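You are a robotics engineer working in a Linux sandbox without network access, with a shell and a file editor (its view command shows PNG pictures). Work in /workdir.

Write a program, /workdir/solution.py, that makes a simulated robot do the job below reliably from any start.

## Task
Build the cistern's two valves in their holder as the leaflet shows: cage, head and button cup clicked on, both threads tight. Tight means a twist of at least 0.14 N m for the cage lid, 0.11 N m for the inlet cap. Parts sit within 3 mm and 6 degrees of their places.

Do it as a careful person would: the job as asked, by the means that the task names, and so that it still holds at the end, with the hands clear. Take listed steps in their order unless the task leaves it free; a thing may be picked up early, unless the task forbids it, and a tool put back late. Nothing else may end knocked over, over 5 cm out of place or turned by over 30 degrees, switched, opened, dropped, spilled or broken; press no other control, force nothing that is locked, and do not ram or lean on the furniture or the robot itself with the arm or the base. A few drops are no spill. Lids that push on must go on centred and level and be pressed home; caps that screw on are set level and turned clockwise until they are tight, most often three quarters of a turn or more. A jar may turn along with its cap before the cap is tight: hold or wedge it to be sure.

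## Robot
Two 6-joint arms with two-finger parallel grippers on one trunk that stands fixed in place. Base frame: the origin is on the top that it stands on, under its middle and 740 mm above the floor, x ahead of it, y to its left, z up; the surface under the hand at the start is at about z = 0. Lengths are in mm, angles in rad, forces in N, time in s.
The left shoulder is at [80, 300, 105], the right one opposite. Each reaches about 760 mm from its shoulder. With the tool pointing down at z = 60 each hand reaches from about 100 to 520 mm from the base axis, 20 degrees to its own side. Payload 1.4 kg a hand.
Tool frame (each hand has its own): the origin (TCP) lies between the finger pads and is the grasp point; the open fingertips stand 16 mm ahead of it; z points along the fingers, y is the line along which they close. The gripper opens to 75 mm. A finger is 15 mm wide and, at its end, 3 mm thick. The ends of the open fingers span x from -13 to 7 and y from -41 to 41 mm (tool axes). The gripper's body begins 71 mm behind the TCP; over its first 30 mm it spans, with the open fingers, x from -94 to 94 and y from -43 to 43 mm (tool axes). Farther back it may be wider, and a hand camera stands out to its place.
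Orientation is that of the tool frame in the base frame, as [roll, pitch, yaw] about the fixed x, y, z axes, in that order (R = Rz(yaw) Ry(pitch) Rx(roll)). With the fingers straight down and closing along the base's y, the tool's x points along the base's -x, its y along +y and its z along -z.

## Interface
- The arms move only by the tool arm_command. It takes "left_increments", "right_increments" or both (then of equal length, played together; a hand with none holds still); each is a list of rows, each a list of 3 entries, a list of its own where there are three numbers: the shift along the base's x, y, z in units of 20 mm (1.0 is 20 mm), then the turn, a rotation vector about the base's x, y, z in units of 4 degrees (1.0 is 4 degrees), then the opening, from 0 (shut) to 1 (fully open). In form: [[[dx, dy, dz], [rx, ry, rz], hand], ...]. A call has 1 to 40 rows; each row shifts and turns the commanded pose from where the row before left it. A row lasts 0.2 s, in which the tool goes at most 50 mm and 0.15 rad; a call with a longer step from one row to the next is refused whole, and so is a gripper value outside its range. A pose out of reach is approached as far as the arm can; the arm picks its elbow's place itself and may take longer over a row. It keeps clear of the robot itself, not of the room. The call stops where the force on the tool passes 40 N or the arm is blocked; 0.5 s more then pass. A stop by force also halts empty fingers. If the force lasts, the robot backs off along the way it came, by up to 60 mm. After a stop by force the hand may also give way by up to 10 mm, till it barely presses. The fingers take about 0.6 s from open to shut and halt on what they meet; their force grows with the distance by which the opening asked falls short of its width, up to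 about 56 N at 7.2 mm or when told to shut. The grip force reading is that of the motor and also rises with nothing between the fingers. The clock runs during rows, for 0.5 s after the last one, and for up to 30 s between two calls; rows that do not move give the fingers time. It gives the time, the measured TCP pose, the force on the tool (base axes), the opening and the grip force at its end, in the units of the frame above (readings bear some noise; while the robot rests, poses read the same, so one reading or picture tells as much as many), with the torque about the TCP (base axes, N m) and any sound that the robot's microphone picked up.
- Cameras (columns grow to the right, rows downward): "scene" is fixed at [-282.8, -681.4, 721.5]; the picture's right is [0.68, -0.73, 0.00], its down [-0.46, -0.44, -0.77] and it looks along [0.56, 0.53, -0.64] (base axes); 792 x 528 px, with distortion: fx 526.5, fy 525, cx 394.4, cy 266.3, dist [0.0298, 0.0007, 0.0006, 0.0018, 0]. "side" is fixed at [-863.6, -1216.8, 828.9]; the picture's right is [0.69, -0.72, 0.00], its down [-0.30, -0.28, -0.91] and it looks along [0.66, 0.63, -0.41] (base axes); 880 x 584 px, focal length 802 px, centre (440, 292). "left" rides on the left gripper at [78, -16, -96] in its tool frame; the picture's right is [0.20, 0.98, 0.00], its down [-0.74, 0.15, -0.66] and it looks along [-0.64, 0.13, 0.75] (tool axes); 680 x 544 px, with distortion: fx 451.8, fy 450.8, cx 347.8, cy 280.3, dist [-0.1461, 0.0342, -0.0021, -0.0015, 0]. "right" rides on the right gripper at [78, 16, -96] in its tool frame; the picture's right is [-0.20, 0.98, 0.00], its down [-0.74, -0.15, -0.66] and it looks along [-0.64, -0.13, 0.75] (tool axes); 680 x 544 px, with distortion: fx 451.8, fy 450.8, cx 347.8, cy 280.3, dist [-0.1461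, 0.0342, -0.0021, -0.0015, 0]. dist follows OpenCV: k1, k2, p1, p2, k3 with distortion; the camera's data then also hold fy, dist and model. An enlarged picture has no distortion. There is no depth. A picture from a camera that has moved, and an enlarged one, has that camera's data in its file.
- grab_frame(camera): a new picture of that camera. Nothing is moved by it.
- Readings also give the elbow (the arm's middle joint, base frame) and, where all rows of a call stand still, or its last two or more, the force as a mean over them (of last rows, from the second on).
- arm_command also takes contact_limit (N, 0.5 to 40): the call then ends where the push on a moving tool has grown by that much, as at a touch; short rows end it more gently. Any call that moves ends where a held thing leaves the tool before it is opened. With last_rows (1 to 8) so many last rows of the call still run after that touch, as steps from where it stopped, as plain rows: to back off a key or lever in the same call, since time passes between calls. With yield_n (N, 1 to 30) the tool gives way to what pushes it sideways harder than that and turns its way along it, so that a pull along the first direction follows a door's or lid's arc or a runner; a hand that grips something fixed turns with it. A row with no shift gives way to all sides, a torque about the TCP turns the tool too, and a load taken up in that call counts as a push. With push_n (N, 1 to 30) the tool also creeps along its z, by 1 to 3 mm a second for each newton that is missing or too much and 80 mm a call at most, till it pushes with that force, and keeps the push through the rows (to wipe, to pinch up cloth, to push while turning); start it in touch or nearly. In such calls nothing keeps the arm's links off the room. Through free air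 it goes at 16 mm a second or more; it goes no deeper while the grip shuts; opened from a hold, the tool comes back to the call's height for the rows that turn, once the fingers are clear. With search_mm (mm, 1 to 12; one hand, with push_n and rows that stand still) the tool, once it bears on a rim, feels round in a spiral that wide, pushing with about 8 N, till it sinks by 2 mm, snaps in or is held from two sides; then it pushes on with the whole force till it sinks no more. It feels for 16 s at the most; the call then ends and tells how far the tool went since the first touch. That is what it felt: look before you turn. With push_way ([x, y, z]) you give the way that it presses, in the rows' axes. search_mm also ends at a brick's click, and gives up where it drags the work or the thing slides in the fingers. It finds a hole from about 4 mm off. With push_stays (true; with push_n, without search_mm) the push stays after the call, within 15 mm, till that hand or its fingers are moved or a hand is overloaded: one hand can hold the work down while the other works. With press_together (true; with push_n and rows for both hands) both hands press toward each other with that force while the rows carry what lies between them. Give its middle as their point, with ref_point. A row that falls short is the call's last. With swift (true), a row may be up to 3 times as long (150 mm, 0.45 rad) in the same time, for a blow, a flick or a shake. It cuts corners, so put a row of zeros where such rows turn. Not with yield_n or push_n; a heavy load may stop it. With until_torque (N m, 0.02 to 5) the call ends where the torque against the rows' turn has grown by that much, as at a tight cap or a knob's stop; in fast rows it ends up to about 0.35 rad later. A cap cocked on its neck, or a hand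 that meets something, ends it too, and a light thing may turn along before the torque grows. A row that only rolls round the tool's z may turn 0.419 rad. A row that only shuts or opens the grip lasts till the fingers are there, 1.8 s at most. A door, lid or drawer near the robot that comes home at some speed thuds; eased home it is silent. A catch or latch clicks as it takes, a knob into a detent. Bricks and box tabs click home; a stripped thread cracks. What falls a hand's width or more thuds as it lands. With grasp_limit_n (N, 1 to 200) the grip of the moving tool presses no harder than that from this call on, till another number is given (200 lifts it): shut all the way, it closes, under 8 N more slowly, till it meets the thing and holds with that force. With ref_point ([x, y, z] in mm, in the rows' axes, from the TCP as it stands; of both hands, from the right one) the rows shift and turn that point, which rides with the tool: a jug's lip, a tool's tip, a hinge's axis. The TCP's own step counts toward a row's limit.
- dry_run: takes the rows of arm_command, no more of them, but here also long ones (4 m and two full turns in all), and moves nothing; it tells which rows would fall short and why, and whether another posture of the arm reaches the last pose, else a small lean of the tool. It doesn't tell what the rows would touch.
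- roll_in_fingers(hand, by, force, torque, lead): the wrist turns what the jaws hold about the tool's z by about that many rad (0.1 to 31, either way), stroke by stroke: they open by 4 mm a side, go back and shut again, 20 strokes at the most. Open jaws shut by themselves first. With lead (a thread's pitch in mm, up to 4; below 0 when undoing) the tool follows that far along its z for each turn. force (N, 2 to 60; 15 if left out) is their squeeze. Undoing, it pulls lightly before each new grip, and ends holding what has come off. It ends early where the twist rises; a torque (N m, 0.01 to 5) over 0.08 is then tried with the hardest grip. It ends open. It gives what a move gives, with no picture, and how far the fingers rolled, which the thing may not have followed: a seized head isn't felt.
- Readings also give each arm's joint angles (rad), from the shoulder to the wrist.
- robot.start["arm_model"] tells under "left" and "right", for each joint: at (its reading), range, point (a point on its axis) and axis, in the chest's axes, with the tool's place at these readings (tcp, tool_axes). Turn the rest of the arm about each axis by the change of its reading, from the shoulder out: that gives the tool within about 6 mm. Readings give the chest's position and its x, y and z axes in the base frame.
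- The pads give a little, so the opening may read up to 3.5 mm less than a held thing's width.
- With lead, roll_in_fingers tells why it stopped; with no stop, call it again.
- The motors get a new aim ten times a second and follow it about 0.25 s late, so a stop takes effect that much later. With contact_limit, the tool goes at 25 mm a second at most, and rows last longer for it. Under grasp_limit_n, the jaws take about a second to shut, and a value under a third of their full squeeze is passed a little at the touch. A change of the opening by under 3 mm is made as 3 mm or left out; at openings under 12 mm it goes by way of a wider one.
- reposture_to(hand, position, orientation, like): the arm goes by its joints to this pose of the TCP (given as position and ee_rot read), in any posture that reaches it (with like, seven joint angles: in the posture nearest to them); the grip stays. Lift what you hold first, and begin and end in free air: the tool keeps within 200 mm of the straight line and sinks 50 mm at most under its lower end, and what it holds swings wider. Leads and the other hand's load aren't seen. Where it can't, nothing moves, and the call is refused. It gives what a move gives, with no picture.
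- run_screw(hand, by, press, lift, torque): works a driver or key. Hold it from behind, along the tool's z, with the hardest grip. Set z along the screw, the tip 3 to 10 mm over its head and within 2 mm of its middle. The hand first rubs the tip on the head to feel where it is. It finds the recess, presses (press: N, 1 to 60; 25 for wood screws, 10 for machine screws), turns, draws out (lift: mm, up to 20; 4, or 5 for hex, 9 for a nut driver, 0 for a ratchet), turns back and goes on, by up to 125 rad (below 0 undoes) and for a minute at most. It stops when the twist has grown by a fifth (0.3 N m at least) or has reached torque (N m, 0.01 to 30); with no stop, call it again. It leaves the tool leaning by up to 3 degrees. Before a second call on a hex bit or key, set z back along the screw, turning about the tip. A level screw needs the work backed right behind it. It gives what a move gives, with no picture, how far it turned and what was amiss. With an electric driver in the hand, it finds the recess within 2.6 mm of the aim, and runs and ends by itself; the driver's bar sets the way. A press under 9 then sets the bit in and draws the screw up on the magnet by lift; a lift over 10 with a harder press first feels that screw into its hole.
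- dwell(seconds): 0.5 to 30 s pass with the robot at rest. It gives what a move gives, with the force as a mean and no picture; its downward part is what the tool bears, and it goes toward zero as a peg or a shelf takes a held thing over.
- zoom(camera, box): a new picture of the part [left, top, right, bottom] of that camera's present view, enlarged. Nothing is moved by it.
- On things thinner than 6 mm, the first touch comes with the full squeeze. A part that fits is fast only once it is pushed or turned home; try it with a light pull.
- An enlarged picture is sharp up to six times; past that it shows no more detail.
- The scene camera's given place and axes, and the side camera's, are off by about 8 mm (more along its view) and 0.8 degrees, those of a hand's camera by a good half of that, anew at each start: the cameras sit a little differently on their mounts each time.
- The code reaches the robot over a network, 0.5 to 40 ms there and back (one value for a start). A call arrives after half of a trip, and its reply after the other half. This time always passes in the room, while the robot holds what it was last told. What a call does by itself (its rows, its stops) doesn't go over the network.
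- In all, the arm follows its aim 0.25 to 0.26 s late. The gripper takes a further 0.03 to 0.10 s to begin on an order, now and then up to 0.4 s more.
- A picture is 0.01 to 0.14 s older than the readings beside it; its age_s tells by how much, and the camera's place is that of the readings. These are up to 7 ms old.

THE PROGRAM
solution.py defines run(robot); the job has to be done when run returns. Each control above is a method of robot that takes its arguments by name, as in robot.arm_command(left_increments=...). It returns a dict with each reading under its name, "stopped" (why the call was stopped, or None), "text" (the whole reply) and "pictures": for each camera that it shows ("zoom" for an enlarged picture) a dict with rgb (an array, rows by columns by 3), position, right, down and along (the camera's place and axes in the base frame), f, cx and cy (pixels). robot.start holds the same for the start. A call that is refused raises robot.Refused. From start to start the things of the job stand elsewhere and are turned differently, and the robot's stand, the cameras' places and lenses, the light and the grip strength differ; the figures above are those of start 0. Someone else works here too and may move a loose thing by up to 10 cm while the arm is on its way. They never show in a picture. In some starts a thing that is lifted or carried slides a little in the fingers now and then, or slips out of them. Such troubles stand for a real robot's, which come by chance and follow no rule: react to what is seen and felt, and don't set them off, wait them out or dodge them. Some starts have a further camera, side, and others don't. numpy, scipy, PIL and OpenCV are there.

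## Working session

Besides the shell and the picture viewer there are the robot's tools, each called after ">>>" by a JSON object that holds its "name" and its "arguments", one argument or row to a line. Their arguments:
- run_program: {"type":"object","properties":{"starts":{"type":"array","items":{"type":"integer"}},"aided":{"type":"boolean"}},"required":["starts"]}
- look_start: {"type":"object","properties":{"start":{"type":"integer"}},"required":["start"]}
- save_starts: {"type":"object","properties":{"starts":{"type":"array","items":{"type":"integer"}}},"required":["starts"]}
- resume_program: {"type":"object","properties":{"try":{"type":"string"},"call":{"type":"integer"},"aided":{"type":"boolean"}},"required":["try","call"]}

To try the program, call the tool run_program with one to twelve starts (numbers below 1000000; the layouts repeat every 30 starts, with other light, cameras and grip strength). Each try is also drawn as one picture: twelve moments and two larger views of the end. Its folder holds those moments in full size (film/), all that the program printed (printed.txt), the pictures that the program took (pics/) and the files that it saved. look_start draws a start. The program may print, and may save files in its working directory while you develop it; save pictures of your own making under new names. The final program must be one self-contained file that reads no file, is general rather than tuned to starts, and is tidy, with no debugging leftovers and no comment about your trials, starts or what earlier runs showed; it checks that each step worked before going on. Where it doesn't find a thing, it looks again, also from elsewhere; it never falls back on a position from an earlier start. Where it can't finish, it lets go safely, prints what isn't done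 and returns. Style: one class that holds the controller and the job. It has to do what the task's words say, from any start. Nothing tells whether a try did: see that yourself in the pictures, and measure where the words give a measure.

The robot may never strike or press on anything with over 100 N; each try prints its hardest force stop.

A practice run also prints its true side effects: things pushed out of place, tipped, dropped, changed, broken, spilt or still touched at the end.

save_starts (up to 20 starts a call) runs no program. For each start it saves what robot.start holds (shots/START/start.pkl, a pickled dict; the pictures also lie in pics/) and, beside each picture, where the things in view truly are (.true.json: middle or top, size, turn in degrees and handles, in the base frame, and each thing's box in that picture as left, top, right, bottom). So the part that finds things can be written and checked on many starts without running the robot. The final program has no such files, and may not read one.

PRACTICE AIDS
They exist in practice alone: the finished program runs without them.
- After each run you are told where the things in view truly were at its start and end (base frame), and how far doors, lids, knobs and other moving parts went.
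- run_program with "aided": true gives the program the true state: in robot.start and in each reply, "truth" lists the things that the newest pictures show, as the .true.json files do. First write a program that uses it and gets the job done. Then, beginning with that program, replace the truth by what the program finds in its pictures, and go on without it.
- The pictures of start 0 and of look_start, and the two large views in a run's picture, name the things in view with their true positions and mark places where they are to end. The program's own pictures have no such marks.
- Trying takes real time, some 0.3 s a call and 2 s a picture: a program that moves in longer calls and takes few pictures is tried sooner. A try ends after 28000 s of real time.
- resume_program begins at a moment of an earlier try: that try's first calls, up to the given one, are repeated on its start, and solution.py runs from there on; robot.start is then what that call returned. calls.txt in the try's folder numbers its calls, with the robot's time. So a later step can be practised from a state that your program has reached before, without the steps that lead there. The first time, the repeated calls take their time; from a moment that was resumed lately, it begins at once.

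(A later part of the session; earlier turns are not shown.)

```bash
cd /workdir; cat dev/harness.py; cat dev/sm.sh; cat dev/ed.py
```

```text
import pickle, time, os, sys, traceback
np.set_printoptions(precision=2, suppress=True, linewidth=220)
def fmt(x):
    if isinstance(x,SimpleNamespace) and hasattr(x,'hold'):
        return 'cost %.1f %s h%.0f t%.0f open %.0f rest %s'%(x.cost,x.hand,(x.hold@shift(1,0,10))[2,3],np.degrees(np.arctan2(-x.hold[2,0],-x.hold[2,2])),x.opening,None if x.rest is None else (x.rest[:2,3].round(),x.rest[:3,2].round(1)))
    if isinstance(x,(float,np.floating)): return '%.2f'%x
    if isinstance(x,np.ndarray) and x.shape==(6,): return 'deg%s mm%s'%(np.degrees(x[:3]).round(1),x[3:].round(1))
    if isinstance(x,np.ndarray): return str(x.round(1))
    return str(x)
class Dev(ValveBuilder):
    def __init__(s,robot,state=None):
        s.n=0; s.log=[]; s.f=open('out.txt','w'); os.makedirs('v',exist_ok=True); s.t0=time.process_time(); s.pending=[]
        if state:
            s.fastened=set(); s.twists={}; s.shunned={h:[] for h in HANDS}; s.boldness=0; s.unseen=np.full(len(CELLS),.05); s.hints=[]; s.decoys=[]; s.astray=set()
            for f in state.split(): s.__dict__.update(pickle.load(open(f,'rb')))
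            s.robot=SimpleNamespace(start={**robot.start,'pictures':s.pics0},**{k:getattr(robot,k) for k in('arm_command','grab_frame','zoom','dwell','dry_run','Refused','reposture_to')})
        else: super().__init__(robot); s.pics0={h:robot.start['pictures'][h] for h in HANDS}
    def checkpoint(s,tag):
        s.flush(); pickle.dump({k:v for k,v in s.__dict__.items() if k not in('robot','f','log','t0','pending','reading')}|{'reading':{k:v for k,v in s.reading.items() if k!='pictures'}},open('ck_%s.pkl'%tag.replace(' ','_'),'wb')); s.trace('CHECKPOINT',tag,'t%.0f c%.0f'%(s.reading['t'],time.process_time()-s.t0))
        pickle.dump(s.log,open('log.pkl','wb'))
    def trace(s,*a): print(s.n,*map(fmt,a),file=s.f,flush=True)
    def call(s,control,**k):
        if control=='arm_command': s.flush()
        if len(s.log)>BUDGET: raise KeyError('budget')
        r=super().call(control,**k); s.n+=1
        s.log.append(dict(n=s.n,control=control,args=k,aim={h:s.aim[h].copy() for h in HANDS},lead={h:s.lead[h].copy() for h in HANDS},where=[f.name for f in traceback.extract_stack()[-6:-1]],r={a:b for a,b in r.items() if a not in('pictures','truth')}))
        extra=[l for l in r['text'].split('\n') if not l.startswith(('stops so far','t:','left_','right_','chest','right joints','left joints'))]
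        if control=='dry_run' and 'short' in r['text']: s.trace('DRY',re.sub(r'row \d+, [\d, ]+ ','',r['text'])[:110])
        if control=='arm_command' and extra: s.trace('TEXT',' | '.join(extra)[:300])
        return r
    def take_view(s,hand,around=None):
        s.dump(); v=super().take_view(hand,around); v.n=s.n; v.tag=hand[0]+('z' if around is not None else ''); s.pending.append(v); return v
    def flush(s):
        for v in s.pending:
            im=np.uint8(np.clip(v.image,0,255)); txt=[]
            for n,f in getattr(v,'fits',{}).items():
                if not f: continue
                q=quality(f); col=(255,0,255) if q>=TRACKED else (255,255,0)
                for x,y in f.uv[::2]: cv2.circle(im,(int(x*16),int(y*16)),10,col,-1,cv2.LINE_AA,4)
                cv2.putText(im,'%s %.2f'%(n.split()[-1],q),tuple(np.int32(f.uv.mean(0))),0,.6,col,2); txt.append('%s %.2f'%(n,q))
            cv2.imwrite('v/%04d%s.jpg'%(v.n,v.tag),im[:,:,::-1],[1,85])
        s.pending=[]
    def dump(s):
        os.makedirs('st',exist_ok=True); pickle.dump({k:v for k,v in s.__dict__.items() if k not in('robot','f','log','t0','pending','reading','viewpoints','glimpses','pics0')}|{'reading':{k:v for k,v in s.reading.items() if k!='pictures'}},open('st/%d.pkl'%s.n,'wb'))
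    def measure_held(s,watch=None):
        g=s.held.grip; t=super().measure_held(watch); n=s.held.name
        qs=['%s %.2f'%(v.tag,quality(v.fits[n]) if v.fits.get(n) else -1) for v in s.pending[-2:]]
        d=change(g,s.held.grip); o=change(np.eye(4),inverse(s.place_of(n))@t.pose@turn('z',-np.arctan2(*(inverse(s.place_of(n))@t.pose)[[1,0],0])))
        s.trace(' held',*qs,'dg %.1fd %.1f'%(np.degrees(norm(d[:3])),norm(d[3:])),'off %.1fd %.1f %.1f %.1f'%(np.degrees(norm(o[:2])),*o[3:]) if watch is not None else '')
        return t
    def forget(s,name,mistrust=False): s.trace("forget",name,mistrust); super().forget(name,mistrust)
    def look_round(s): super().look_round(); s.report(); s.checkpoint('survey')
    def build_in(s,name):
        if name not in s.built: super().build_in(name); s.checkpoint(name)
    def report(s):
        s.trace('known','; '.join('%s %d %.2f %s'%(n.split()[-1],t.hits,t.quality,apply(t.pose,shape(n).middle).round().astype(int)) for n,t in s.known.items()),'MISSING',s.missing(),'leaflet',s.leaflet and (s.leaflet.place[:2,3],np.degrees(s.leaflet.place[1,0]).round()))
def guarded(b,f):
    try: f()
    except Exception as e: b.trace(repr(e) if isinstance(e,Setback) else traceback.format_exc()[-700:]); print(repr(e)[:100])
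    b.flush(); pickle.dump(b.log,open('log.pkl','wb'))
BUDGET=1700
#!/bin/bash
# sm.sh RUN: short summary of all starts of a run
for d in /workdir/runs/$1*; do echo "== $(basename $d): $(grep CHECKPOINT $d/out.txt | grep -v thread | awk '{printf "%s:%s ", $1, $(NF-2)}')"; grep -E "SETBACK|Error|Setback|TEXT|NOT DONE" $d/out.txt | grep -v "heard: snap" | cut -c1-${2:-150} | head -${3:-12}; grep -o "MISSING.*leaflet" $d/out.txt | grep -v '\[\]'; done
def sub(p,*pairs):
    p='/workdir/src/'+__import__('glob').glob(p+'*.py',root_dir='/workdir/src')[0]; s=open(p).read()
    for a,b in zip(pairs[::2],pairs[1::2]):
        assert s.count(a)==1,(p,a,s.count(a)); s=s.replace(a,b)
    open(p,'w').write(s)
def method(p,name,text):
    "replaces a whole method/function"
    import re
    p='/workdir/src/'+__import__('glob').glob(p+'*.py',root_dir='/workdir/src')[0]; s=open(p).read()
    m=re.search(r'^( *)def %s\(.*?(?=^\1(?:def |# ---|@|class )|^[^ \n]|\Z)'%name,s,re.S|re.M); assert m,name
    old=m.group(0); tail=old[len(old.rstrip('\n')):]
    open(p,'w').write(s[:m.start()]+(text.strip('\n')+tail if text else '')+s[m.end():])
```

```bash
cd /workdir; cat src/4_core.py src/6_plan.py
```

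```text
class Setback(Exception):
    """Something went otherwise than planned; the step can be tried again."""


class Stop(Setback):
    """A move ended early."""


class ValveBuilder:
    """The controller and the job."""

    def __init__(self, robot):
        self.robot, self.reading = robot, dict(robot.start)
        self.rng = np.random.default_rng(0)
        self.aim = {hand: self.posture(hand) for hand in HANDS}         # the joint angles last asked for
        self.lead = {hand: np.zeros(6) for hand in HANDS}               # by how much they must pass those wanted
        self.opening = {hand: FULL_OPENING for hand in HANDS}
        self.errors = {hand: np.zeros(len(ARM_ERRORS)) for hand in HANDS}
        self.play = {hand: np.zeros(6) for hand in HANDS}
        self.tables = {hand: [np.array(TABLE_HUE)] for hand in HANDS}   # the table's hue in each picture
        self.watching = {hand: None for hand in HANDS}                  # the shot of a hand that watches the holder
        self.shunned = {hand: [] for hand in HANDS}                     # postures near which a move has ended early
        self.held, self.boldness = None, 0                              # chance is mixed into choices after setbacks
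        self.leeway = 0                                                 # up to 1: margins shrink while no hold serves
        self.shots, self.things, self.sightings, self.glimpses = [], [], [], []
        self.certainty = None                                           # the information in all sightings, as a matrix
        self.known, self.last_seen, self.leaflet = {}, {}, None
        self.built, self.fastened = [], set()                           # parts on their places; those clicked or tight
        self.twists = {}                                                # what was felt while each cap was turned
        self.unseen, self.hints, self.decoys = np.ones(len(CELLS)), [], []          # where to search, and where not
        self.astray = set()                                             # parts that may lie any way up
        self.stated_mount, self.mount, self.viewpoints = {}, {}, {}
        for hand in HANDS:
            view = make_view(robot.start['pictures'][hand], self.tables[hand][0])
            self.tables[hand] = [view.table]
            self.stated_mount[hand] = inverse(view.pose) @ self.read_pose(hand)
            self.mount[hand] = fit_fingers(view, self.stated_mount[hand], self.width(hand))
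            self.viewpoints[hand] = self.viewpoints_among(hand, self.rng.uniform(JOINT_MIN, JOINT_MAX, (120000, 6)))

    # ------------------------------------------------------------ moving

    def call(self, control, **arguments):
        try:
            reply = getattr(self.robot, control)(**arguments)
        except self.robot.Refused as refusal:
            raise Setback(str(refusal)) from refusal
        self.reading.update(reply)
        if self.held and any(sound in reply['text'].partition('heard:')[2] for sound in ('snap', 'click')):
            self.fastened.add(self.held.name)
        return reply

    def read_pose(self, hand):
        return twist([*Rotation.from_euler('xyz', self.reading[hand + '_ee_rot']).as_rotvec(),
                      *self.reading[hand + '_position']])

    def posture(self, hand):
        return joints(hand, self.read_pose(hand))

    def width(self, hand):
        return self.reading[hand + '_width']

    def load(self, hand):
        return self.held if self.held and self.held.hand == hand else None

    def tool(self, hand):
        """Where the tool truly is."""
        return changed(true_pose(hand, self.posture(hand), self.errors[hand]), self.play[hand])

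    def held_pose(self):
        return self.tool(self.held.hand) @ self.held.grip

    def posture_for(self, hand, poses, slack=5):
        """The postures for tool poses, or the nearest ones if these are a little out of reach."""
        postures = true_joints(hand, changed(poses, -self.play[hand]), self.errors[hand])
        rows = postures.reshape(-1, 6)
        for i in np.flatnonzero(joint_margin(rows) < .012):
            rows[i], off = within_range(hand, rows[i])
            if off > slack:
                raise Setback('the place is out of reach')
        return rows.reshape(postures.shape)

    def send(self, hand, aims, pace=1., openings=None, hard=False, **options):
        """Takes the joints' aims through the given ones, in rows that are short enough. A hard press is built up in
        short calls, since a long one would count as blocked."""
        rows, batch, self.watching[hand] = [], 3 if hard else 40, None
        aims = np.clip(aims, JOINT_MIN + .005, JOINT_MAX - .005)
        for aim, opening in zip(aims, [self.opening[hand]] * len(aims) if openings is None else openings):
            poses = forward(hand, np.linspace(self.aim[hand], aim, 11))
            steps = change(poses[:-1], poses[1:])
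            count = int(10 * max(norm(steps[:, 3:]).max() / 36, norm(steps[:, :3]).max() / .13) / pace) + 1
            widths = opening + np.fix(np.linspace(self.opening[hand] - opening, 0, count + 1)[1:] / 10) * 10
            rows += increments(forward(hand, np.linspace(self.aim[hand], aim, count + 1)), widths)
            self.aim[hand], self.opening[hand] = aim, opening
        for i in range(0, len(rows), batch):
            reply = self.call('arm_command', **{hand + '_increments': rows[i:i + batch]}, **options)
            if reply['stopped'] or 'out of reach' in reply['text']:
                self.aim[hand], self.lead[hand] = self.posture(hand), np.zeros(6)
                self.shunned[hand] += [] if hard else [self.posture(hand)]
                with suppress(Setback):
                    self.call('reposture_to', hand=hand, position=reply[hand + '_position'],
                              orientation=reply[hand + '_ee_rot'], like=reply[hand + '_joint angles'])
                raise Stop(reply['stopped'] or 'the arm cannot get there')

    def too_near_itself(self, hand, tools, opening):
        """Would the robot refuse those tool poses, with some room to spare, as too near its own body?"""
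        base = min(ARM_BASE.values(), key=lambda base: norm(tools[-1][:3, 3] - base))
        inward = (base - tools[-1][:3, 3]) * (1, 1, 0)
        if norm(inward) > 260 and tools[-1][0, 3] > 220:
            return False
        q = true_joints(hand, shift(3 * unit(inward)) @ tools, self.errors[hand])
        poses = forward(hand, np.r_[np.linspace(self.aim[hand], q[0], 9), q[1:]])
        text = self.call('dry_run', **{hand + '_increments': increments(poses, opening)})['text']
        short = re.search(r"(\d+) \(row \d+: the arm would meet the robot's body", text)
        return bool(short) and int(short[1]) >= 8

    def glide(self, hand, *poses, pace=.4, slack=5):
        """Moves the tool through the poses in straight lines."""
        legs = []
        for start, end in zip([self.tool(hand), *poses], poses):
            way = change(start, end)
            count = int(max(norm(way[3:]) / 34, norm(way[:3]) / .12) / pace) + 1
            legs.append(changed(start, way * np.linspace(0, 1, count + 1)[1:, None]))
        postures = self.posture_for(hand, np.concatenate(legs), slack)
        self.send(hand, postures + self.lead[hand] + FRICTION * np.tanh((postures - self.posture(hand)) / .004))

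    def settle(self, hand, pose, within=1., point=(0, 0, 0)):
        """Corrects the aim until the tool, judged at that point of it, rests close enough to the pose. Gives how
        far off it remains."""
        goal = self.posture_for(hand, pose)
        for _ in range(5):
            off, short = change(self.tool(hand) @ shift(point), pose @ shift(point)), goal - self.posture(hand)
            if norm(off[3:] * (1, 1, .7)) < within and norm(off[:3]) < .015:
                break
            self.lead[hand] = np.clip(self.lead[hand] + .45 * short, -.035, .035)
            self.send(hand, [goal + self.lead[hand] + FRICTION * np.tanh(short / .004)])
        return norm(change(self.tool(hand) @ shift(point), pose @ shift(point))[3:])

    def press(self, hand, poses, force, point, pace=.3):
        """Takes the tool through the poses, its soft joints bent so that the point of it presses down. Tells whether
        the arm could give that force."""
        q = self.posture_for(hand, poses)
        aims, hard = q + self.lead[hand] + bend(hand, q, (0, 0, -force), point), stretch(hand, q[-1], force) > 95
        if joint_margin(aims).min() < -.08:
            return False
        try:
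            self.send(hand, aims, .45 if hard else pace, hard=hard)
        except Stop:
            if not hard:
                raise
            return False
        return True

    def set_opening(self, hand, opening, **options):
        self.opening[hand] = opening
        self.send(hand, [self.aim[hand]] * 2, **options)

    def spheres(self, hand, q, opening, load=None):
        """The middles of the spheres that cover an arm and its load, the table of them, and the arm's frames."""
        frames, own = true_links(hand, q, self.errors[hand]), hand_spheres(hand)
        if load:
            part = part_spheres(load.name)
            own = np.r_[own, np.c_[apply(load.grip, part[:, :3]), part[:, 3:]]]
        middles = [apply(frames[-1], own[:, :3] + np.multiply.outer(opening, own[:, 5:] * (0, 1, 0)))]
        middles += [apply(frame, arm[:, :3]) for frame, arm in zip(frames, ARM_SPHERES)]
        return np.concatenate(middles, -2), np.vstack([own, *ARM_SPHERES]), frames

    def gap(self, hand, q, opening, room, load=None, weighted=False):
        """The room that the arm has in each posture; if weighted, relative to what each of its parts needs."""
        middles, table, (shoulder, _, _, wrist, _) = self.spheres(hand, q, opening, load)
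        gaps = sphere_gaps(middles, table[:, 3], room)
        own = slice(len(table) - sum(map(len, ARM_SPHERES)))
        near = apply(inverse(shoulder), middles[:, own])
        near[..., 2] -= np.clip(near[..., 2], 0, UPPER_ARM)
        gaps[:, own] = np.minimum(gaps[:, own], norm(near) - table[own, 3] - 45)
        column = middles[:, own] - ARM_BASE[hand]
        column[..., 2] -= np.clip(column[..., 2], 0, 120)
        gaps[:, own] = np.minimum(gaps[:, own], norm(column) - table[own, 3] - 78)
        ahead = ((wrist[:, :2, 3] - ARM_BASE[hand][:2]) * np.c_[np.cos(q[:, 0]), np.sin(q[:, 0])]).sum(1)
        return np.minimum((gaps / table[:, 4] if weighted else gaps).min(1), ahead - 40)

    def arm_solids(self, hand, q):
        shoulder, elbow, pitch, _, tool = true_links(hand, q, self.errors[hand])
        return [solid(shoulder, 0, 0, 0, 345, 66), solid(elbow @ shift(-28, 0, 0), 28, 0, -70, 315, 68),
                solid(pitch @ shift(-25, 0, 0), 25, 0, 0, 135, 66), solid(tool, 80, 40, -180, -45, 30),
                solid(tool @ shift(-25, 0, 0), 30, 45, -45, 25, 15)]

    def scenery(self, skip=None):
        """Everything that a hand must keep off, as solids, but for the other arm."""
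        things = [*self.known.values(), *self.last_seen.values()]
        solids = STAND + [s for thing in things if thing.name != skip for s in solids_of(thing.name, thing.pose)]
        if 'holder' not in self.known:
            return solids + [solid(shift(670, 0, 0), 200, 1200, 0, 900)]
        holder = self.known['holder'].pose
        solids += [solid(holder @ shift(600, 0, 0), 200, 1500, 0, 900),         # the wall
                   solid(holder @ shift(0, 900, 0), 900, 200, 0, 320)]          # the next table
        if self.leaflet:
            front = holder @ self.leaflet.place @ turn('y', LEAFLET_LEAN)
            return solids + [solid(front @ shift(70, 0, 0), 74, LEAFLET_WIDTH / 2 + 10, -80, LEAFLET_HEIGHT + 10)]
        front = holder @ shift(100, 0, 0) @ turn('y', LEAFLET_LEAN)
        return solids + [solid(front @ shift(100, 0, 0), 100, 320, -80, 320)]

    def room(self, hand, extra=()):
        other = other_hand(hand)
        carried = solids_of(self.held.name, self.held_pose()) if self.load(other) else []
        return pack(self.scenery() + self.arm_solids(other, self.posture(other)) + carried + list(extra))

    def travel(self, hand, goal, opening=None, extra=()):
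        """Moves the arm to a posture on a path that keeps off everything known."""
        room, load = self.room(hand, extra), self.load(hand)
        start = np.r_[self.posture(hand), self.width(hand)]
        goal = np.r_[goal, start[6] if opening is None else opening]

        def gap(q):
            return self.gap(hand, q[:, :6], q[:, 6], room, load)

        if gap(goal[None])[0] < 0:
            raise Setback('the place to go to is taken')
        path = find_path(gap, start, goal, 20, self.rng) or find_path(gap, start, goal, 10, self.rng)
        if not path:
            raise Setback('there is no free path')
        path = np.repeat(path[1:], 2, 0)
        self.play[hand], self.lead[hand] = np.zeros(6), self.lead[hand] / 2
        self.send(hand, path[:, :6] + self.lead[hand], .8 if load else 1, None if opening is None else path[:, 6])

    # ------------------------------------------------------------ choosing holds

    def place_of(self, name):
        """Where the part belongs, by what it goes on."""
        step = STEPS[name]
        return self.known[step.on].pose @ shift(0, step.y, step.seat)

    def is_on(self, name, pose):
        """Is a part at that pose already on its rod or neck, so that it can only go on from there? The soft seal may
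        be cocked there, and sticks as soon as it meets the rod."""
        step, off = STEPS[name], inverse(self.place_of(name)) @ pose
        aside, upright, depth = (10, .6, -3) if step.joint == 'tight' else (5, .992, 4)
        return (step.joint not in ('laid', 'peg') and norm(off[:2, 3]) < aside and off[2, 2] > upright
                and off[2, 3] < step.rise - depth)

    def strain(self, hand, tools, opening, room, wanted=True, force=0):
        """How awkward each of the wanted tool poses is: infinite where it is out of reach or touches something."""
        q = true_joints(hand, tools, self.errors[hand])
        margin = joint_margin(q)
        if force:
            margin = np.minimum(margin, joint_margin(q + bend(hand, q, (0, 0, -force))) + .05)
        cost, ok = np.full(margin.shape, np.inf), (margin > .06 - .03 * self.leeway) & wanted
        if ok.any():
            gap = self.gap(hand, q[ok], np.broadcast_to(opening, ok.shape)[ok], room, weighted=True)
            awkward = 4 * np.exp(-np.maximum(gap, -1) / 1.2) + 4 * np.exp(-margin[ok] / .15)
            cost[ok] = np.where(gap > .6 - .9 * self.leeway, awkward, np.inf)
            if force:
                cost[ok] += (np.maximum(stretch(hand, q[ok], force) - 110, 0) / 25) ** 2
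            for shunned in self.shunned[hand]:
                cost[ok] += 5 * np.exp(-(travel_distance(q[ok], shunned) / 120) ** 2)
        return cost

    def taking(self, hand, name, pose):
        """The cost of each hold on the part at that pose, and the opening to come with."""
        kinds, room = grasps(name), pack(self.scenery(name) + solids_of(name, pose))
        tools = pose @ kinds.tools
        wide, narrow = (np.minimum(kinds.width + extra, FULL_OPENING) for extra in (24, 13))
        level = (abs(tools[..., 2, 1]) < .55) | (kinds.width < THIN)
        first = self.strain(hand, tools, wide, room, level)
        second = self.strain(hand, tools, narrow, room, level & (first > 1.2)) + .8
        return np.minimum(first, second) + 4 * tools[..., 2, 1] ** 2, np.where(first < second, wide, narrow)

    def placing(self, hand, name, rest, tools, width):
        """The cost of each hold for setting the part on its place or down at a rest, and how far above that the
        fingers must let go of it."""
        step, place = STEPS[name], self.place_of(name) if rest is None else rest
        rise, joint = (step.rise, step.joint) if rest is None else (10, 'laid')
        room, tools = pack(self.scenery(name)), place @ tools
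        opening = np.minimum(width + RELEASE, FULL_OPENING)
        level = (abs(tools[..., 2, 1]) < .55) | (width < THIN)
        above = self.strain(hand, shift(0, 0, rise + ABOVE) @ tools, opening, room, level)
        cost, drops = np.full(above.shape, np.inf), np.zeros(above.shape)
        heights = {'laid': (0, 2.5, rise / 4), 'slid': (0, 3, *range(10, int(rise) - 25, 10))}.get(joint, (0,))
        force = {'tight': 25, 'click': 25, 'peg': 12}.get(joint, 0)
        if joint == 'tight' and not self.is_on(name, self.held_pose() if self.held else self.known[name].pose):
            heights, force = (rise - PERCH,), 0
        for drop in heights:
            extra = .4 + drop / 40 if drop > heights[0] else 0
            this = extra + self.strain(hand, shift(0, 0, drop) @ tools, opening, room,
                                       np.isfinite(above) & (cost > extra + .5), force)
            drops[this < cost], cost = drop, np.minimum(cost, this)
        if joint == 'thread':
            cost += 2 - clockwise_room(np.isfinite(cost)) / 4
        return cost + above + 4 * tools[..., 2, 1] ** 2, drops

    def way_out(self, hand, tool, opening, room):
        """The cost of the best short way from a tool pose to a clear one, and the poses at its bend and its end."""
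        back, up = -tool[:3, 2], np.array([0, 0, 1])
        lengths = np.array([5, 11, 19, 29, 41, 55, 75, 100, 130])[:, None]
        ways = [*unit(np.array([back, back + up, up, back * (1, 1, .2), back + .4 * up]))[:, None] * lengths,
                back * np.minimum(lengths, 29) + up * np.maximum(lengths - 29, 0)]
        tools = shift(np.array(ways)) @ tool
        cost = np.maximum.accumulate(self.strain(hand, tools, opening, room), 1)[:, 5:].ravel()
        ends = tools[:, 5:].reshape(-1, 4, 4)
        gap = self.gap(hand, true_joints(hand, ends, self.errors[hand]), np.full(len(ends), opening), room)
        cost += np.maximum(14 - gap, 0) / 2.5 + np.add.outer((0, .1, .3, .3, .5, 1), (0, .7, 1.4, 2.1)).ravel()
        way, length = divmod(cost.argmin(), 4)
        return cost.min(), tools[way, [3, 5 + length]]

    def free_rests(self, name, pose):
        """Poses at clear spots of the table where a part taken at that pose can be put down to be taken anew: between
        the arms or, if it lies far out, nearer to the arm and pointing the same way."""
        spots = np.mgrid[130:640:20, -600:601:20, 0:1].reshape(3, -1).T.astype(float)
        spots, room, balls = spots[self.on_table(spots)], pack(self.scenery(name)), part_spheres(name)[::3]
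        base = min(ARM_BASE.values(), key=lambda base: norm(pose[:3, 3] - base))
        far = norm(pose[:3, 3] - base) > 620
        wanted = .3 * np.array(base[:2]) + .7 * pose[:2, 3] if far else (330, 0)
        states = [np.eye(4)] * (name != 'inlet riser') + [rests(name)['lying']] * int(pose[2, 2] < .7)
        if name in TOPPLE and pose[2, 2] < -.6:
            states.append(resting(name, TOPPLE[name]))
        found = []
        for state in states:
            tilted = state[2, 2] < 1
            poses = (shift(spots)[:, None] @ turn('z', SPINS[::3] if tilted else [0]) @ state).reshape(-1, 4, 4)
            middles = apply(poses, balls[:, :3])
            middles[..., 2] = np.maximum(middles[..., 2], 12)
            gap = sphere_gaps(middles, balls[:, 3], room, 70, table=False).min(1)
            cost = np.where(gap > 22, (70 - gap) / 15, np.inf) + norm(poses[:, :2, 3] - wanted) / 150
            cost += 4 * far * norm(poses[:, :3, 2] - pose[:3, 2]) + self.rng.uniform(0, self.boldness, len(cost))
            for _ in range(14 if tilted else 8):
                if np.isfinite(cost.min()):
                    found.append(poses[cost.argmin()])
                    cost += 2 * np.exp(-(norm(poses[:, :3, 3] - found[-1][:3, 3]) / 110) ** 2)
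                    cost += 2 * tilted * (norm(poses[:, :3, 2] - found[-1][:3, 2]) < .3)
        return found

    def best_hold(self, name, costs, openings, bound=np.inf):
        """The hold of the lowest cost, if that is under the bound, that has a way in and lets the part be lifted."""
        kinds, pose, best = grasps(name), self.known[name].pose, None
        room, lifted = pack(self.scenery()), pack(self.scenery(name))
        for index in np.argsort(costs, axis=None)[:120]:
            side, kind, spin = index = np.unravel_index(index, costs.shape)
            if costs[index] >= bound - .3:
                break
            hand, hold, opening, width = HANDS[side], kinds.tools[kind, spin], openings[index], kinds.width[kind, 0]
            way_in, (bend_at, standoff) = self.way_out(hand, pose @ hold, opening, room)
            way_up = self.strain(hand, shift(0, 0, [10, 20, 30]) @ pose @ hold, width, lifted).max()
            cost = costs[index] + (way_in + way_up) / 2
            if cost < bound and self.too_near_itself(hand, np.array([standoff, pose @ hold]), opening):
                self.shunned[hand].append(true_joints(hand, pose @ hold, self.errors[hand]))
            elif cost < bound:
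                bound, best = cost, SimpleNamespace(cost=cost, hand=hand, hold=hold, opening=opening, width=width,
                                                    standoff=standoff, bend=inverse(pose) @ bend_at, index=index,
                                                    rest=None)
        return best

    def plan(self, name):
        """The hand and hold to take a part with, and the rest to take it to if no hold serves both where it is and
        where it belongs."""
        kinds, pose = grasps(name), self.known[name].pose
        on = self.is_on(name, pose)
        if on:
            self.known[name].pose = self.known[name].prior = pose = unspun(pose, self.place_of(name))
        first, openings = map(np.array, zip(*(self.taking(hand, name, pose) for hand in HANDS)))
        first += kinds.cost[:, None] + self.rng.uniform(0, .01 + self.boldness, first.shape)
        last = np.array([self.placing(hand, name, None, kinds.tools, kinds.width)[0] for hand in HANDS])
        if name in PEGS:            # its spin is not known exactly, so the next ones should serve too
            last = np.clip(np.maximum(np.roll(last, 1, -1), np.roll(last, -1, -1)), last, last + 3)
        turns = np.min([np.roll(last, k, -1) for k in range(0, 1 if on else len(SPINS), 6 if name in PEGS else 1)], 0)
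        best = self.best_hold(name, first + turns, openings)
        bound = best.cost if best else np.inf
        if bound > 6 and not on and (stops := self.free_rests(name, pose)):
            there = [np.array([self.taking(hand, name, rest)[0].min(1) for hand in HANDS]) for rest in stops]
            onward = [(cost + kinds.cost + last.min(2)).min() for cost in there]
            further = [min((cost + kinds.cost + other).min() + beyond for other, beyond in zip(there, onward))
                       for cost in there]
            costs = np.array([first + cost[..., None] + min(direct, later + 4, 30) + 2.5
                              for cost, direct, later in zip(there, onward, further)])
            if by_stop := self.best_hold(name, costs.min(0), openings, bound):
                best, by_stop.rest = by_stop, stops[costs.argmin(0)[by_stop.index]]
        if not best:
            self.leeway = min(self.leeway + .34, 1)
            self.clear_up(name)
            raise Setback('no hand can take it')
        return best

    def clear_up(self, name):
        """No hold serves. Either a place near by is kept off for a thing that has not shown there again, or the part
        itself is not as it seemed."""
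        spots = np.array([self.known[name].pose, self.place_of(name)])[:, :2, 3]
        vacant = [other for other, seen in self.last_seen.items() if norm(spots - seen.pose[:2, 3]).min() < 150]
        for other in vacant:
            del self.last_seen[other]
        if not vacant:
            self.forget(name, mistrust=True)

    def plan_release(self, rest):
        """The held part's pose when it is let go, with its best spin, and the tool's way out from there."""
        held, name = self.held, self.held.name
        place = self.place_of(name) if rest is None else rest
        spins = SPINS[::6] if name in PEGS and rest is None else SPINS
        if rest is not None and rest[2, 2] < .7:
            spins = spins + np.arctan2(held.grip[1, 0], held.grip[1, 1])
        tools = turn('z', spins) @ inverse(held.grip)
        costs, drops = self.placing(held.hand, name, rest, tools, np.array(held.width))
        postures = true_joints(held.hand, place @ tools, self.errors[held.hand])
        costs += travel_distance(postures, self.posture(held.hand)) / 1500
        room, opening = pack(self.scenery() + solids_of(name, place)), min(held.width + RELEASE, FULL_OPENING)
        best = None
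        for i in np.argsort(costs)[:min(6, np.isfinite(costs).sum())]:
            cost = min(self.way_out(held.hand, shift(0, 0, drops[i]) @ place @ tools[i], opening, room)[0], 20)
            if costs[i] + cost / 2 < (best[0] if best else np.inf):
                best = costs[i] + cost / 2, place @ turn('z', spins[i]), drops[i]
        if not best:
            raise Setback('it cannot be set down with this hold')
        return best[1:]
```

```bash
cd /workdir; sed -n 1,290p src/7_act.py
```

```text
    # ------------------------------------------------------------ handling

    def pick(self, name, plan):
        hand, thing = plan.hand, self.known[name]
        planned, step, on = thing.pose, STEPS[name], self.is_on(name, thing.pose)
        place = self.place_of(name) @ shift(0, 0, step.rise) if plan.rest is None else plan.rest
        outward = np.arctan2(*(place[:2, 3] - ARM_BASE[hand][:2])[::-1])
        later = shift(place[:3, 3] + (0, 0, 30)) @ leaning(outward, .7)
        self.shunned[hand].append(true_joints(hand, planned @ plan.hold, self.errors[hand]))    # unless it gets there
        self.make_way(hand, [later, plan.standoff, planned @ plan.hold], place[:3, 3])
        self.travel(hand, true_joints(hand, plan.standoff, self.errors[hand]), plan.opening)
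        self.shunned[hand].pop()
        for within in (2.5, 1.):
            view = self.observe(hand)
            fit = view.fits.get(name)
            if within > 2 and fit and name == 'valve cage' and name in self.known and abs(planned[2, 2]) < .5:
                self.tell_ends(view, fit)
            if self.known.get(name) is not thing or norm(change(planned, thing.pose)[3:]) > 12:
                raise Setback('it is no longer where it was')
            if within > 2 and fit and quality(fit) < DOUBTED:
                self.forget(name, mistrust=True)
                raise Setback('it does not look as expected')
            self.glide(hand, *unspun(thing.pose, planned) @ ([plan.bend, plan.hold] if within > 2 else [plan.hold]))
            if self.settle(hand, unspun(thing.pose, planned) @ plan.hold, within) > within + 2.5:
                self.shunned[hand].append(self.posture(hand))
                raise Setback('the hand does not get there')
        self.set_opening(hand, 0, grasp_limit_n=FIRM if on and step.joint == 'tight' else step.force)
        self.trace('gripped', self.width(hand), plan.width, self.reading[hand + '_grip_force'])
        if not self.grips(hand, name, plan.width):
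            self.let_go(hand, plan.opening)
            self.forget(name)
            raise Setback('the fingers missed it')
        grip = inverse(self.tool(hand)) @ self.known[name].pose
        middle = apply(grip, (0, 0, apply(inverse(grip), pad_point(name))[2]))
        centred = middle * (1, 0, 1) + inverse(plan.hold)[:3, 3] * (0, 1, 0)
        level = twist([*np.cross(grip[:3, 2], unit(grip[:3, 2] * (1, 0, 1))), 0, 0, 0])
        self.take_hold(name, hand, plan.width, shift(centred) @ level @ shift(-middle) @ grip)
        if not on:
            self.lift(LIFT)

    def take_hold(self, name, hand, width, grip):
        """Notes that the part now goes with the hand; the grip is its pose in the tool's frame."""
        self.held = SimpleNamespace(name=name, hand=hand, width=width, grip=grip, taken=grip, drag=0,
                                    origin=self.known.pop(name).pose)
        self.astray.discard(name)

    def grips(self, hand, name, width):
        return max(width - (8 if name in SOFT else 4), 1.2) < self.width(hand) < width + 3

    def lift(self, height):
        """Raises the held part by that height, or right off its place if it is on it, and measures it."""
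        hand, step = self.held.hand, STEPS[self.held.name]
        x, y, z = (inverse(self.place_of(self.held.name)) @ self.held_pose())[:3, 3]
        if np.hypot(x, y) < 15:
            height = step.rise + ABOVE - z
        if height > 0:
            self.glide(hand, shift(0, 0, height) @ self.tool(hand), slack=15)
        self.measure_held()

    def let_go(self, hand, opening):
        """Opens the fingers and draws the hand back."""
        self.set_opening(hand, opening)
        self.held = None
        self.glide(hand, *self.way_out(hand, self.tool(hand), opening, self.room(hand))[1], slack=np.inf)

    def height_on(self, place):
        """How high the held part is above a place."""
        return (inverse(place) @ self.held_pose())[2, 3]

    def carry_to(self, pose, within=None, pace=.4):
        """Moves the held part in a straight line, and settles it there if a tolerance is given."""
        hand, tool = self.held.hand, pose @ inverse(self.held.grip)
        self.glide(hand, tool, pace=pace)
        if within:
            self.settle(hand, tool, within, self.held.grip[:3, 3])

    def bear_on(self, place, force, moves=np.eye(4)[None], pace=.3):
        """Presses the held part down on its place, as high as it now stands, while it makes those moves."""
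        poses = place @ shift(0, 0, self.height_on(place)) @ moves
        return self.press(self.held.hand, poses @ inverse(self.held.grip), force, self.held.grip[:3, 3], pace)

    def put_down(self, rest):
        name, hand = self.held.name, self.held.hand
        place, drop = self.plan_release(rest)
        tools = shift(0, 0, [drop, 10 + ABOVE]) @ place @ inverse(self.held.grip)
        self.make_way(hand, tools, place[:3, 3])
        self.travel(hand, true_joints(hand, tools[-1], self.errors[hand]))
        self.measure_held()
        self.carry_to(shift(0, 0, 6 + drop) @ place, 1.5)
        self.carry_to(shift(0, 0, drop - 2) @ place, pace=.15)
        sigma = LYING if place[2, 2] < .99 else ON_PEG if name in PEGS else STANDING
        self.known[name] = self.add_thing(name, place, sigma)
        self.let_go(hand, min(self.held.width + RELEASE + 6, FULL_OPENING))
        fit = self.observe(hand).fits.get(name)
        if place[2, 2] < .99 and name in self.known and fit and quality(fit) < TRACKED:      # it has toppled or rolled
            self.astray.add(name)
            self.forget(name)
            self.observe(hand)

    def loosen_stack(self, name):
        """The parts under this one have some play and may have moved; they are measured afresh."""
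        for below in self.built:
            thing = self.known[below]
            if norm(thing.pose[:2, 3] - self.place_of(name)[:2, 3]) < 60:
                self.known[below] = self.add_thing(below, thing.pose, SETTLED)

    def bring_over(self, rim, rise):
        """Brings the held part high over its place, in view of the other hand. Gives its spin on the place, and the
        height at which it is to be let go."""
        name, hand = self.held.name, self.held.hand
        for again in range(3):
            (place, drop), grip = self.plan_release(None), self.held.grip
            spin = inverse(self.place_of(name)) @ place
            tools = shift(0, 0, [rim + 3, drop, rise + ABOVE]) @ place @ inverse(grip)
            self.make_way(hand, tools, apply(place, (0, 0, rim + 3)), shape(name).radius, name in PEGS)
            self.travel(hand, true_joints(hand, tools[-1], self.errors[hand]))
            self.loosen_stack(name)
            part = self.measure_held(apply(place, (0, 0, rise + ABOVE - 5)))
            if norm(change(grip, self.held.grip)[:3]) < .12 and (part.hits > 1 or again):
                break
        return spin, drop

    def line_up(self, spin, height):
        """Brings the held part over its place until the pictures show it there; gives the place."""
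        name = self.held.name
        for _ in range(3):
            self.carry_to(self.place_of(name) @ spin @ shift(0, 0, height), .9)
            part = self.measure_held(apply(self.place_of(name), (0, 0, height + 5))).pose
            off = change(np.eye(4), inverse(self.place_of(name) @ spin) @ part)
            if norm(off[3:5]) < 1.1 and norm(off[:3]) < .025:
                break
        return self.place_of(name) @ spin

    def lower(self, place, rim, goal, near, force=0):
        """Lowers the held part past the rim of its place to the goal, or until it stops near that, with as much force
        as it needs. Where it catches on the rim, it is raised a little and tried slightly aside."""
        held, joint = self.held, STEPS[self.held.name].joint
        aside, tries, stalled, way, moved = place, 0, force > 0, self.rng.uniform(0, 7), 15
        wiggle = np.array([0, .06, 0, -.06, 0] if joint == 'peg' else [0])
        while (height := self.height_on(place)) > goal + .7:
            at_rim = height > rim - 6
            stride = 0 if stalled else min(5 if abs(height - rim) < 6 else min(15, 3 + 1.3 * moved), height - goal + 2)
            if stalled:
                self.bear_on(aside, force, turn('z', wiggle * (1 + tries / 3) if at_rim else [0]))
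            elif force:
                self.bear_on(aside, force, shift(0, 0, [-stride / 2, -stride]))
            else:
                self.carry_to(aside @ shift(0, 0, height - stride), pace=.15)
            x, y, z = (inverse(place) @ self.held_pose())[:3, 3]
            self.trace('  lower', force, np.array([x, y, z]), self.width(held.hand))
            moved = height - z
            stalled, short = moved < 1.5, stride - moved
            if np.hypot(x, y) > 6 + force / 4 + max(short, 0) / 2:
                return False
            if not stalled:
                force = 0 if at_rim else min(max(force + short / 2, 0), 28) * (force > 0)
                held.drag = force
            elif z < goal + near and (force or not at_rim):
                break
            elif force < (8 if at_rim else 28 if joint in ('tight', 'slid') else 12):
                force += 4
            elif tries == 4 or not at_rim:
                return False
            else:
                aside = place @ shift(apply(turn('z', way + 2.4 * tries), (.5 + .3 * tries, 0, 0)))
                self.bear_on(place, 0)
                self.carry_to(aside @ shift(0, 0, rim + 3), 1)
                tries, force, stalled = tries + 1, 0, False
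        return True

    def press_home(self, place):
        """Presses the held part ever harder: till it clicks if it is to, else well beyond the force it slides with."""
        name, drag = self.held.name, self.held.drag
        for force in np.arange(drag + 4.5, 36 if STEPS[name].joint == 'click' else min(drag + 10, 33), 4):
            if name in self.fastened or not self.bear_on(place, force):
                break
            self.trace('  press', force, self.height_on(place), np.array(self.reading[self.held.hand + '_ft_force']))
        self.bear_on(place, 2)

    def perch_seal(self):
        """Sets the held seal on the tip of its rod, where it sticks."""
        rise = STEPS[self.held.name].rise
        spin, drop = self.bring_over(rise, rise)
        self.carry_to(self.line_up(spin, rise + 4) @ shift(0, 0, drop), pace=.15)
        self.release(self.locate)

    def is_perched(self, name):
        """Is this the seal, and is it on its rod but not so far down that the rod is through it?"""
        step, pose = STEPS[name], self.known[name].pose
        return step.joint == 'tight' and self.is_on(name, pose) and (pose - self.place_of(name))[2, 3] > step.rise - 14

    def start_seal(self, name):
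        """Pushes the perched seal down until the rod is through it. A grip would squash it, so the flat fronts of the
        open fingers bear on its flange, which also sets it level."""
        rise, opening, seal = STEPS[name].rise, 27, self.known[name].pose
        holds = turn('z', SPINS) @ shift(0, 0, 8.8) @ leaning(0, np.pi / 2) @ shift(0, 0, -3)
        tools = self.place_of(name) @ shift(0, 0, [rise, rise + 30, rise - 30])[:, None] @ holds
        room = pack(self.scenery(name))
        costs = np.array([self.strain(hand, tools, opening, room, force=18).max(0) for hand in HANDS])
        costs += 10 * abs(tools[0, :, :3, 1] @ seal[:3, 2]) + self.rng.uniform(0, .01 + self.boldness, costs.shape)
        if not np.isfinite(costs.min()):
            raise Setback('no hand can push it')
        side, spin = np.unravel_index(costs.argmin(), costs.shape)
        hand, hold = HANDS[side], holds[spin]
        self.trace('start seal', hand, costs.min(), (inverse(self.place_of(name)) @ seal)[:3, 2:].T)
        self.make_way(hand, tools[:, spin], seal[:3, 3])
        self.travel(hand, true_joints(hand, tools[1, spin], self.errors[hand]), opening)
        self.loosen_stack(name)
        for above in (10, 2):
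            self.observe(hand)
            if name not in self.known:
                raise Setback('it is no longer where it was')
            place = self.place_of(name)
            over = shift(0, 0, apply(inverse(place) @ self.known[name].pose, circle(21, 0)[:, :3])[:, 2].max() + above)
            self.glide(hand, place @ over @ hold)
            self.settle(hand, place @ over @ hold, 1.2)
        self.take_hold(name, hand, opening - RELEASE, inverse(hold))
        self.lower(place, np.inf, rise - 20, 0, 4)
        self.bear_on(place, 0)
        self.release(self.locate)

    def set_on(self):
        """Brings the held part to its place and lowers it there. Gives the place and the height to let go at."""
        name, step = self.held.name, STEPS[self.held.name]
        rim = PEG_LENGTH if step.joint == 'peg' else step.rise
        near = {'click': 7, 'thread': 14}.get(step.joint, 2 if name in GASKETS else 3.5)
        if self.is_on(name, self.held_pose()):
            place = unspun(self.place_of(name), self.held_pose())
            hold = inverse(self.place_of(name)) @ place @ inverse(self.held.grip)
            _, (drop,) = self.placing(self.held.hand, name, None, hold[None], self.held.width)
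            self.lower(place, rim, drop, near, 4 * (step.joint == 'tight'))
            return place, drop
        for _ in range(2):
            spin, drop = self.bring_over(rim, step.rise)
            place = self.line_up(spin, step.rise + 4)
            if rim < step.rise:
                place = self.line_up(spin, rim + 4)
            if self.lower(place, rim, drop, near):
                return place, drop
            self.bear_on(place, 0)
            self.carry_to(place @ shift(0, 0, step.rise + ABOVE))
            self.watching[other_hand(self.held.hand)], self.boldness = None, self.boldness + 1
        raise Setback('it does not go on')

    def insert(self):
        joint = STEPS[self.held.name].joint
        if joint == 'tight' and not self.is_on(self.held.name, self.held_pose()):
            return self.perch_seal()
        place, drop = self.set_on()
        if joint == 'thread':
            self.screw_on()
        else:
            if joint in ('peg', 'click', 'tight') or joint == 'slid' and self.held.drag and not drop:
                self.press_home(place)
            if not drop or self.held.drag:
                self.bear_on(place, 0)
        self.trace('down', self.height_on(place), drop)
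        self.release(self.check)

    def release(self, check):
        """Lets go of the held part on its place and checks it there in that way."""
        name, hand = self.held.name, self.held.hand
        self.loosen_stack(name)
        place = unspun(self.place_of(name), self.held_pose())
        self.last_seen[name] = SimpleNamespace(name=name, pose=place @ shift(0, 0, max(self.height_on(place), 0)))
        self.let_go(hand, min(self.held.width + RELEASE, FULL_OPENING))
        if not check(name):
            raise Setback('it does not show on its place')

    def twist_on(self):
        """The torque with which the held part resists a clockwise turn, along with the joints' friction."""
        hand = self.held.hand
        lever = (self.tool(hand) - self.held_pose())[:3, 3] / 1000
        return (self.reading[hand + '_moment'] + np.cross(lever, self.reading[hand + '_ft_force']))[2]

    def regrip(self, tools):
        """Lets go of the cap, swings the fingers round it through those poses and takes it again."""
        held, hand = self.held, self.held.hand
        place = unspun(self.place_of(held.name), self.held_pose())
        self.bear_on(place, 0)
        raised = shift(0, 0, max(self.height_on(place), 0))
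        self.set_opening(hand, held.width + RELEASE)
        self.press(hand, raised @ tools, 0, (0, 0, 0), 1)
        self.settle(hand, raised @ tools[-1], 1.6)
        self.set_opening(hand, 0, grasp_limit_n=STEPS[held.name].force)
        held.grip = held.taken = inverse(self.tool(hand)) @ unspun(place @ raised, self.held_pose())
        if not self.grips(hand, held.name, held.width):
            raise Setback('the fingers missed it')
```

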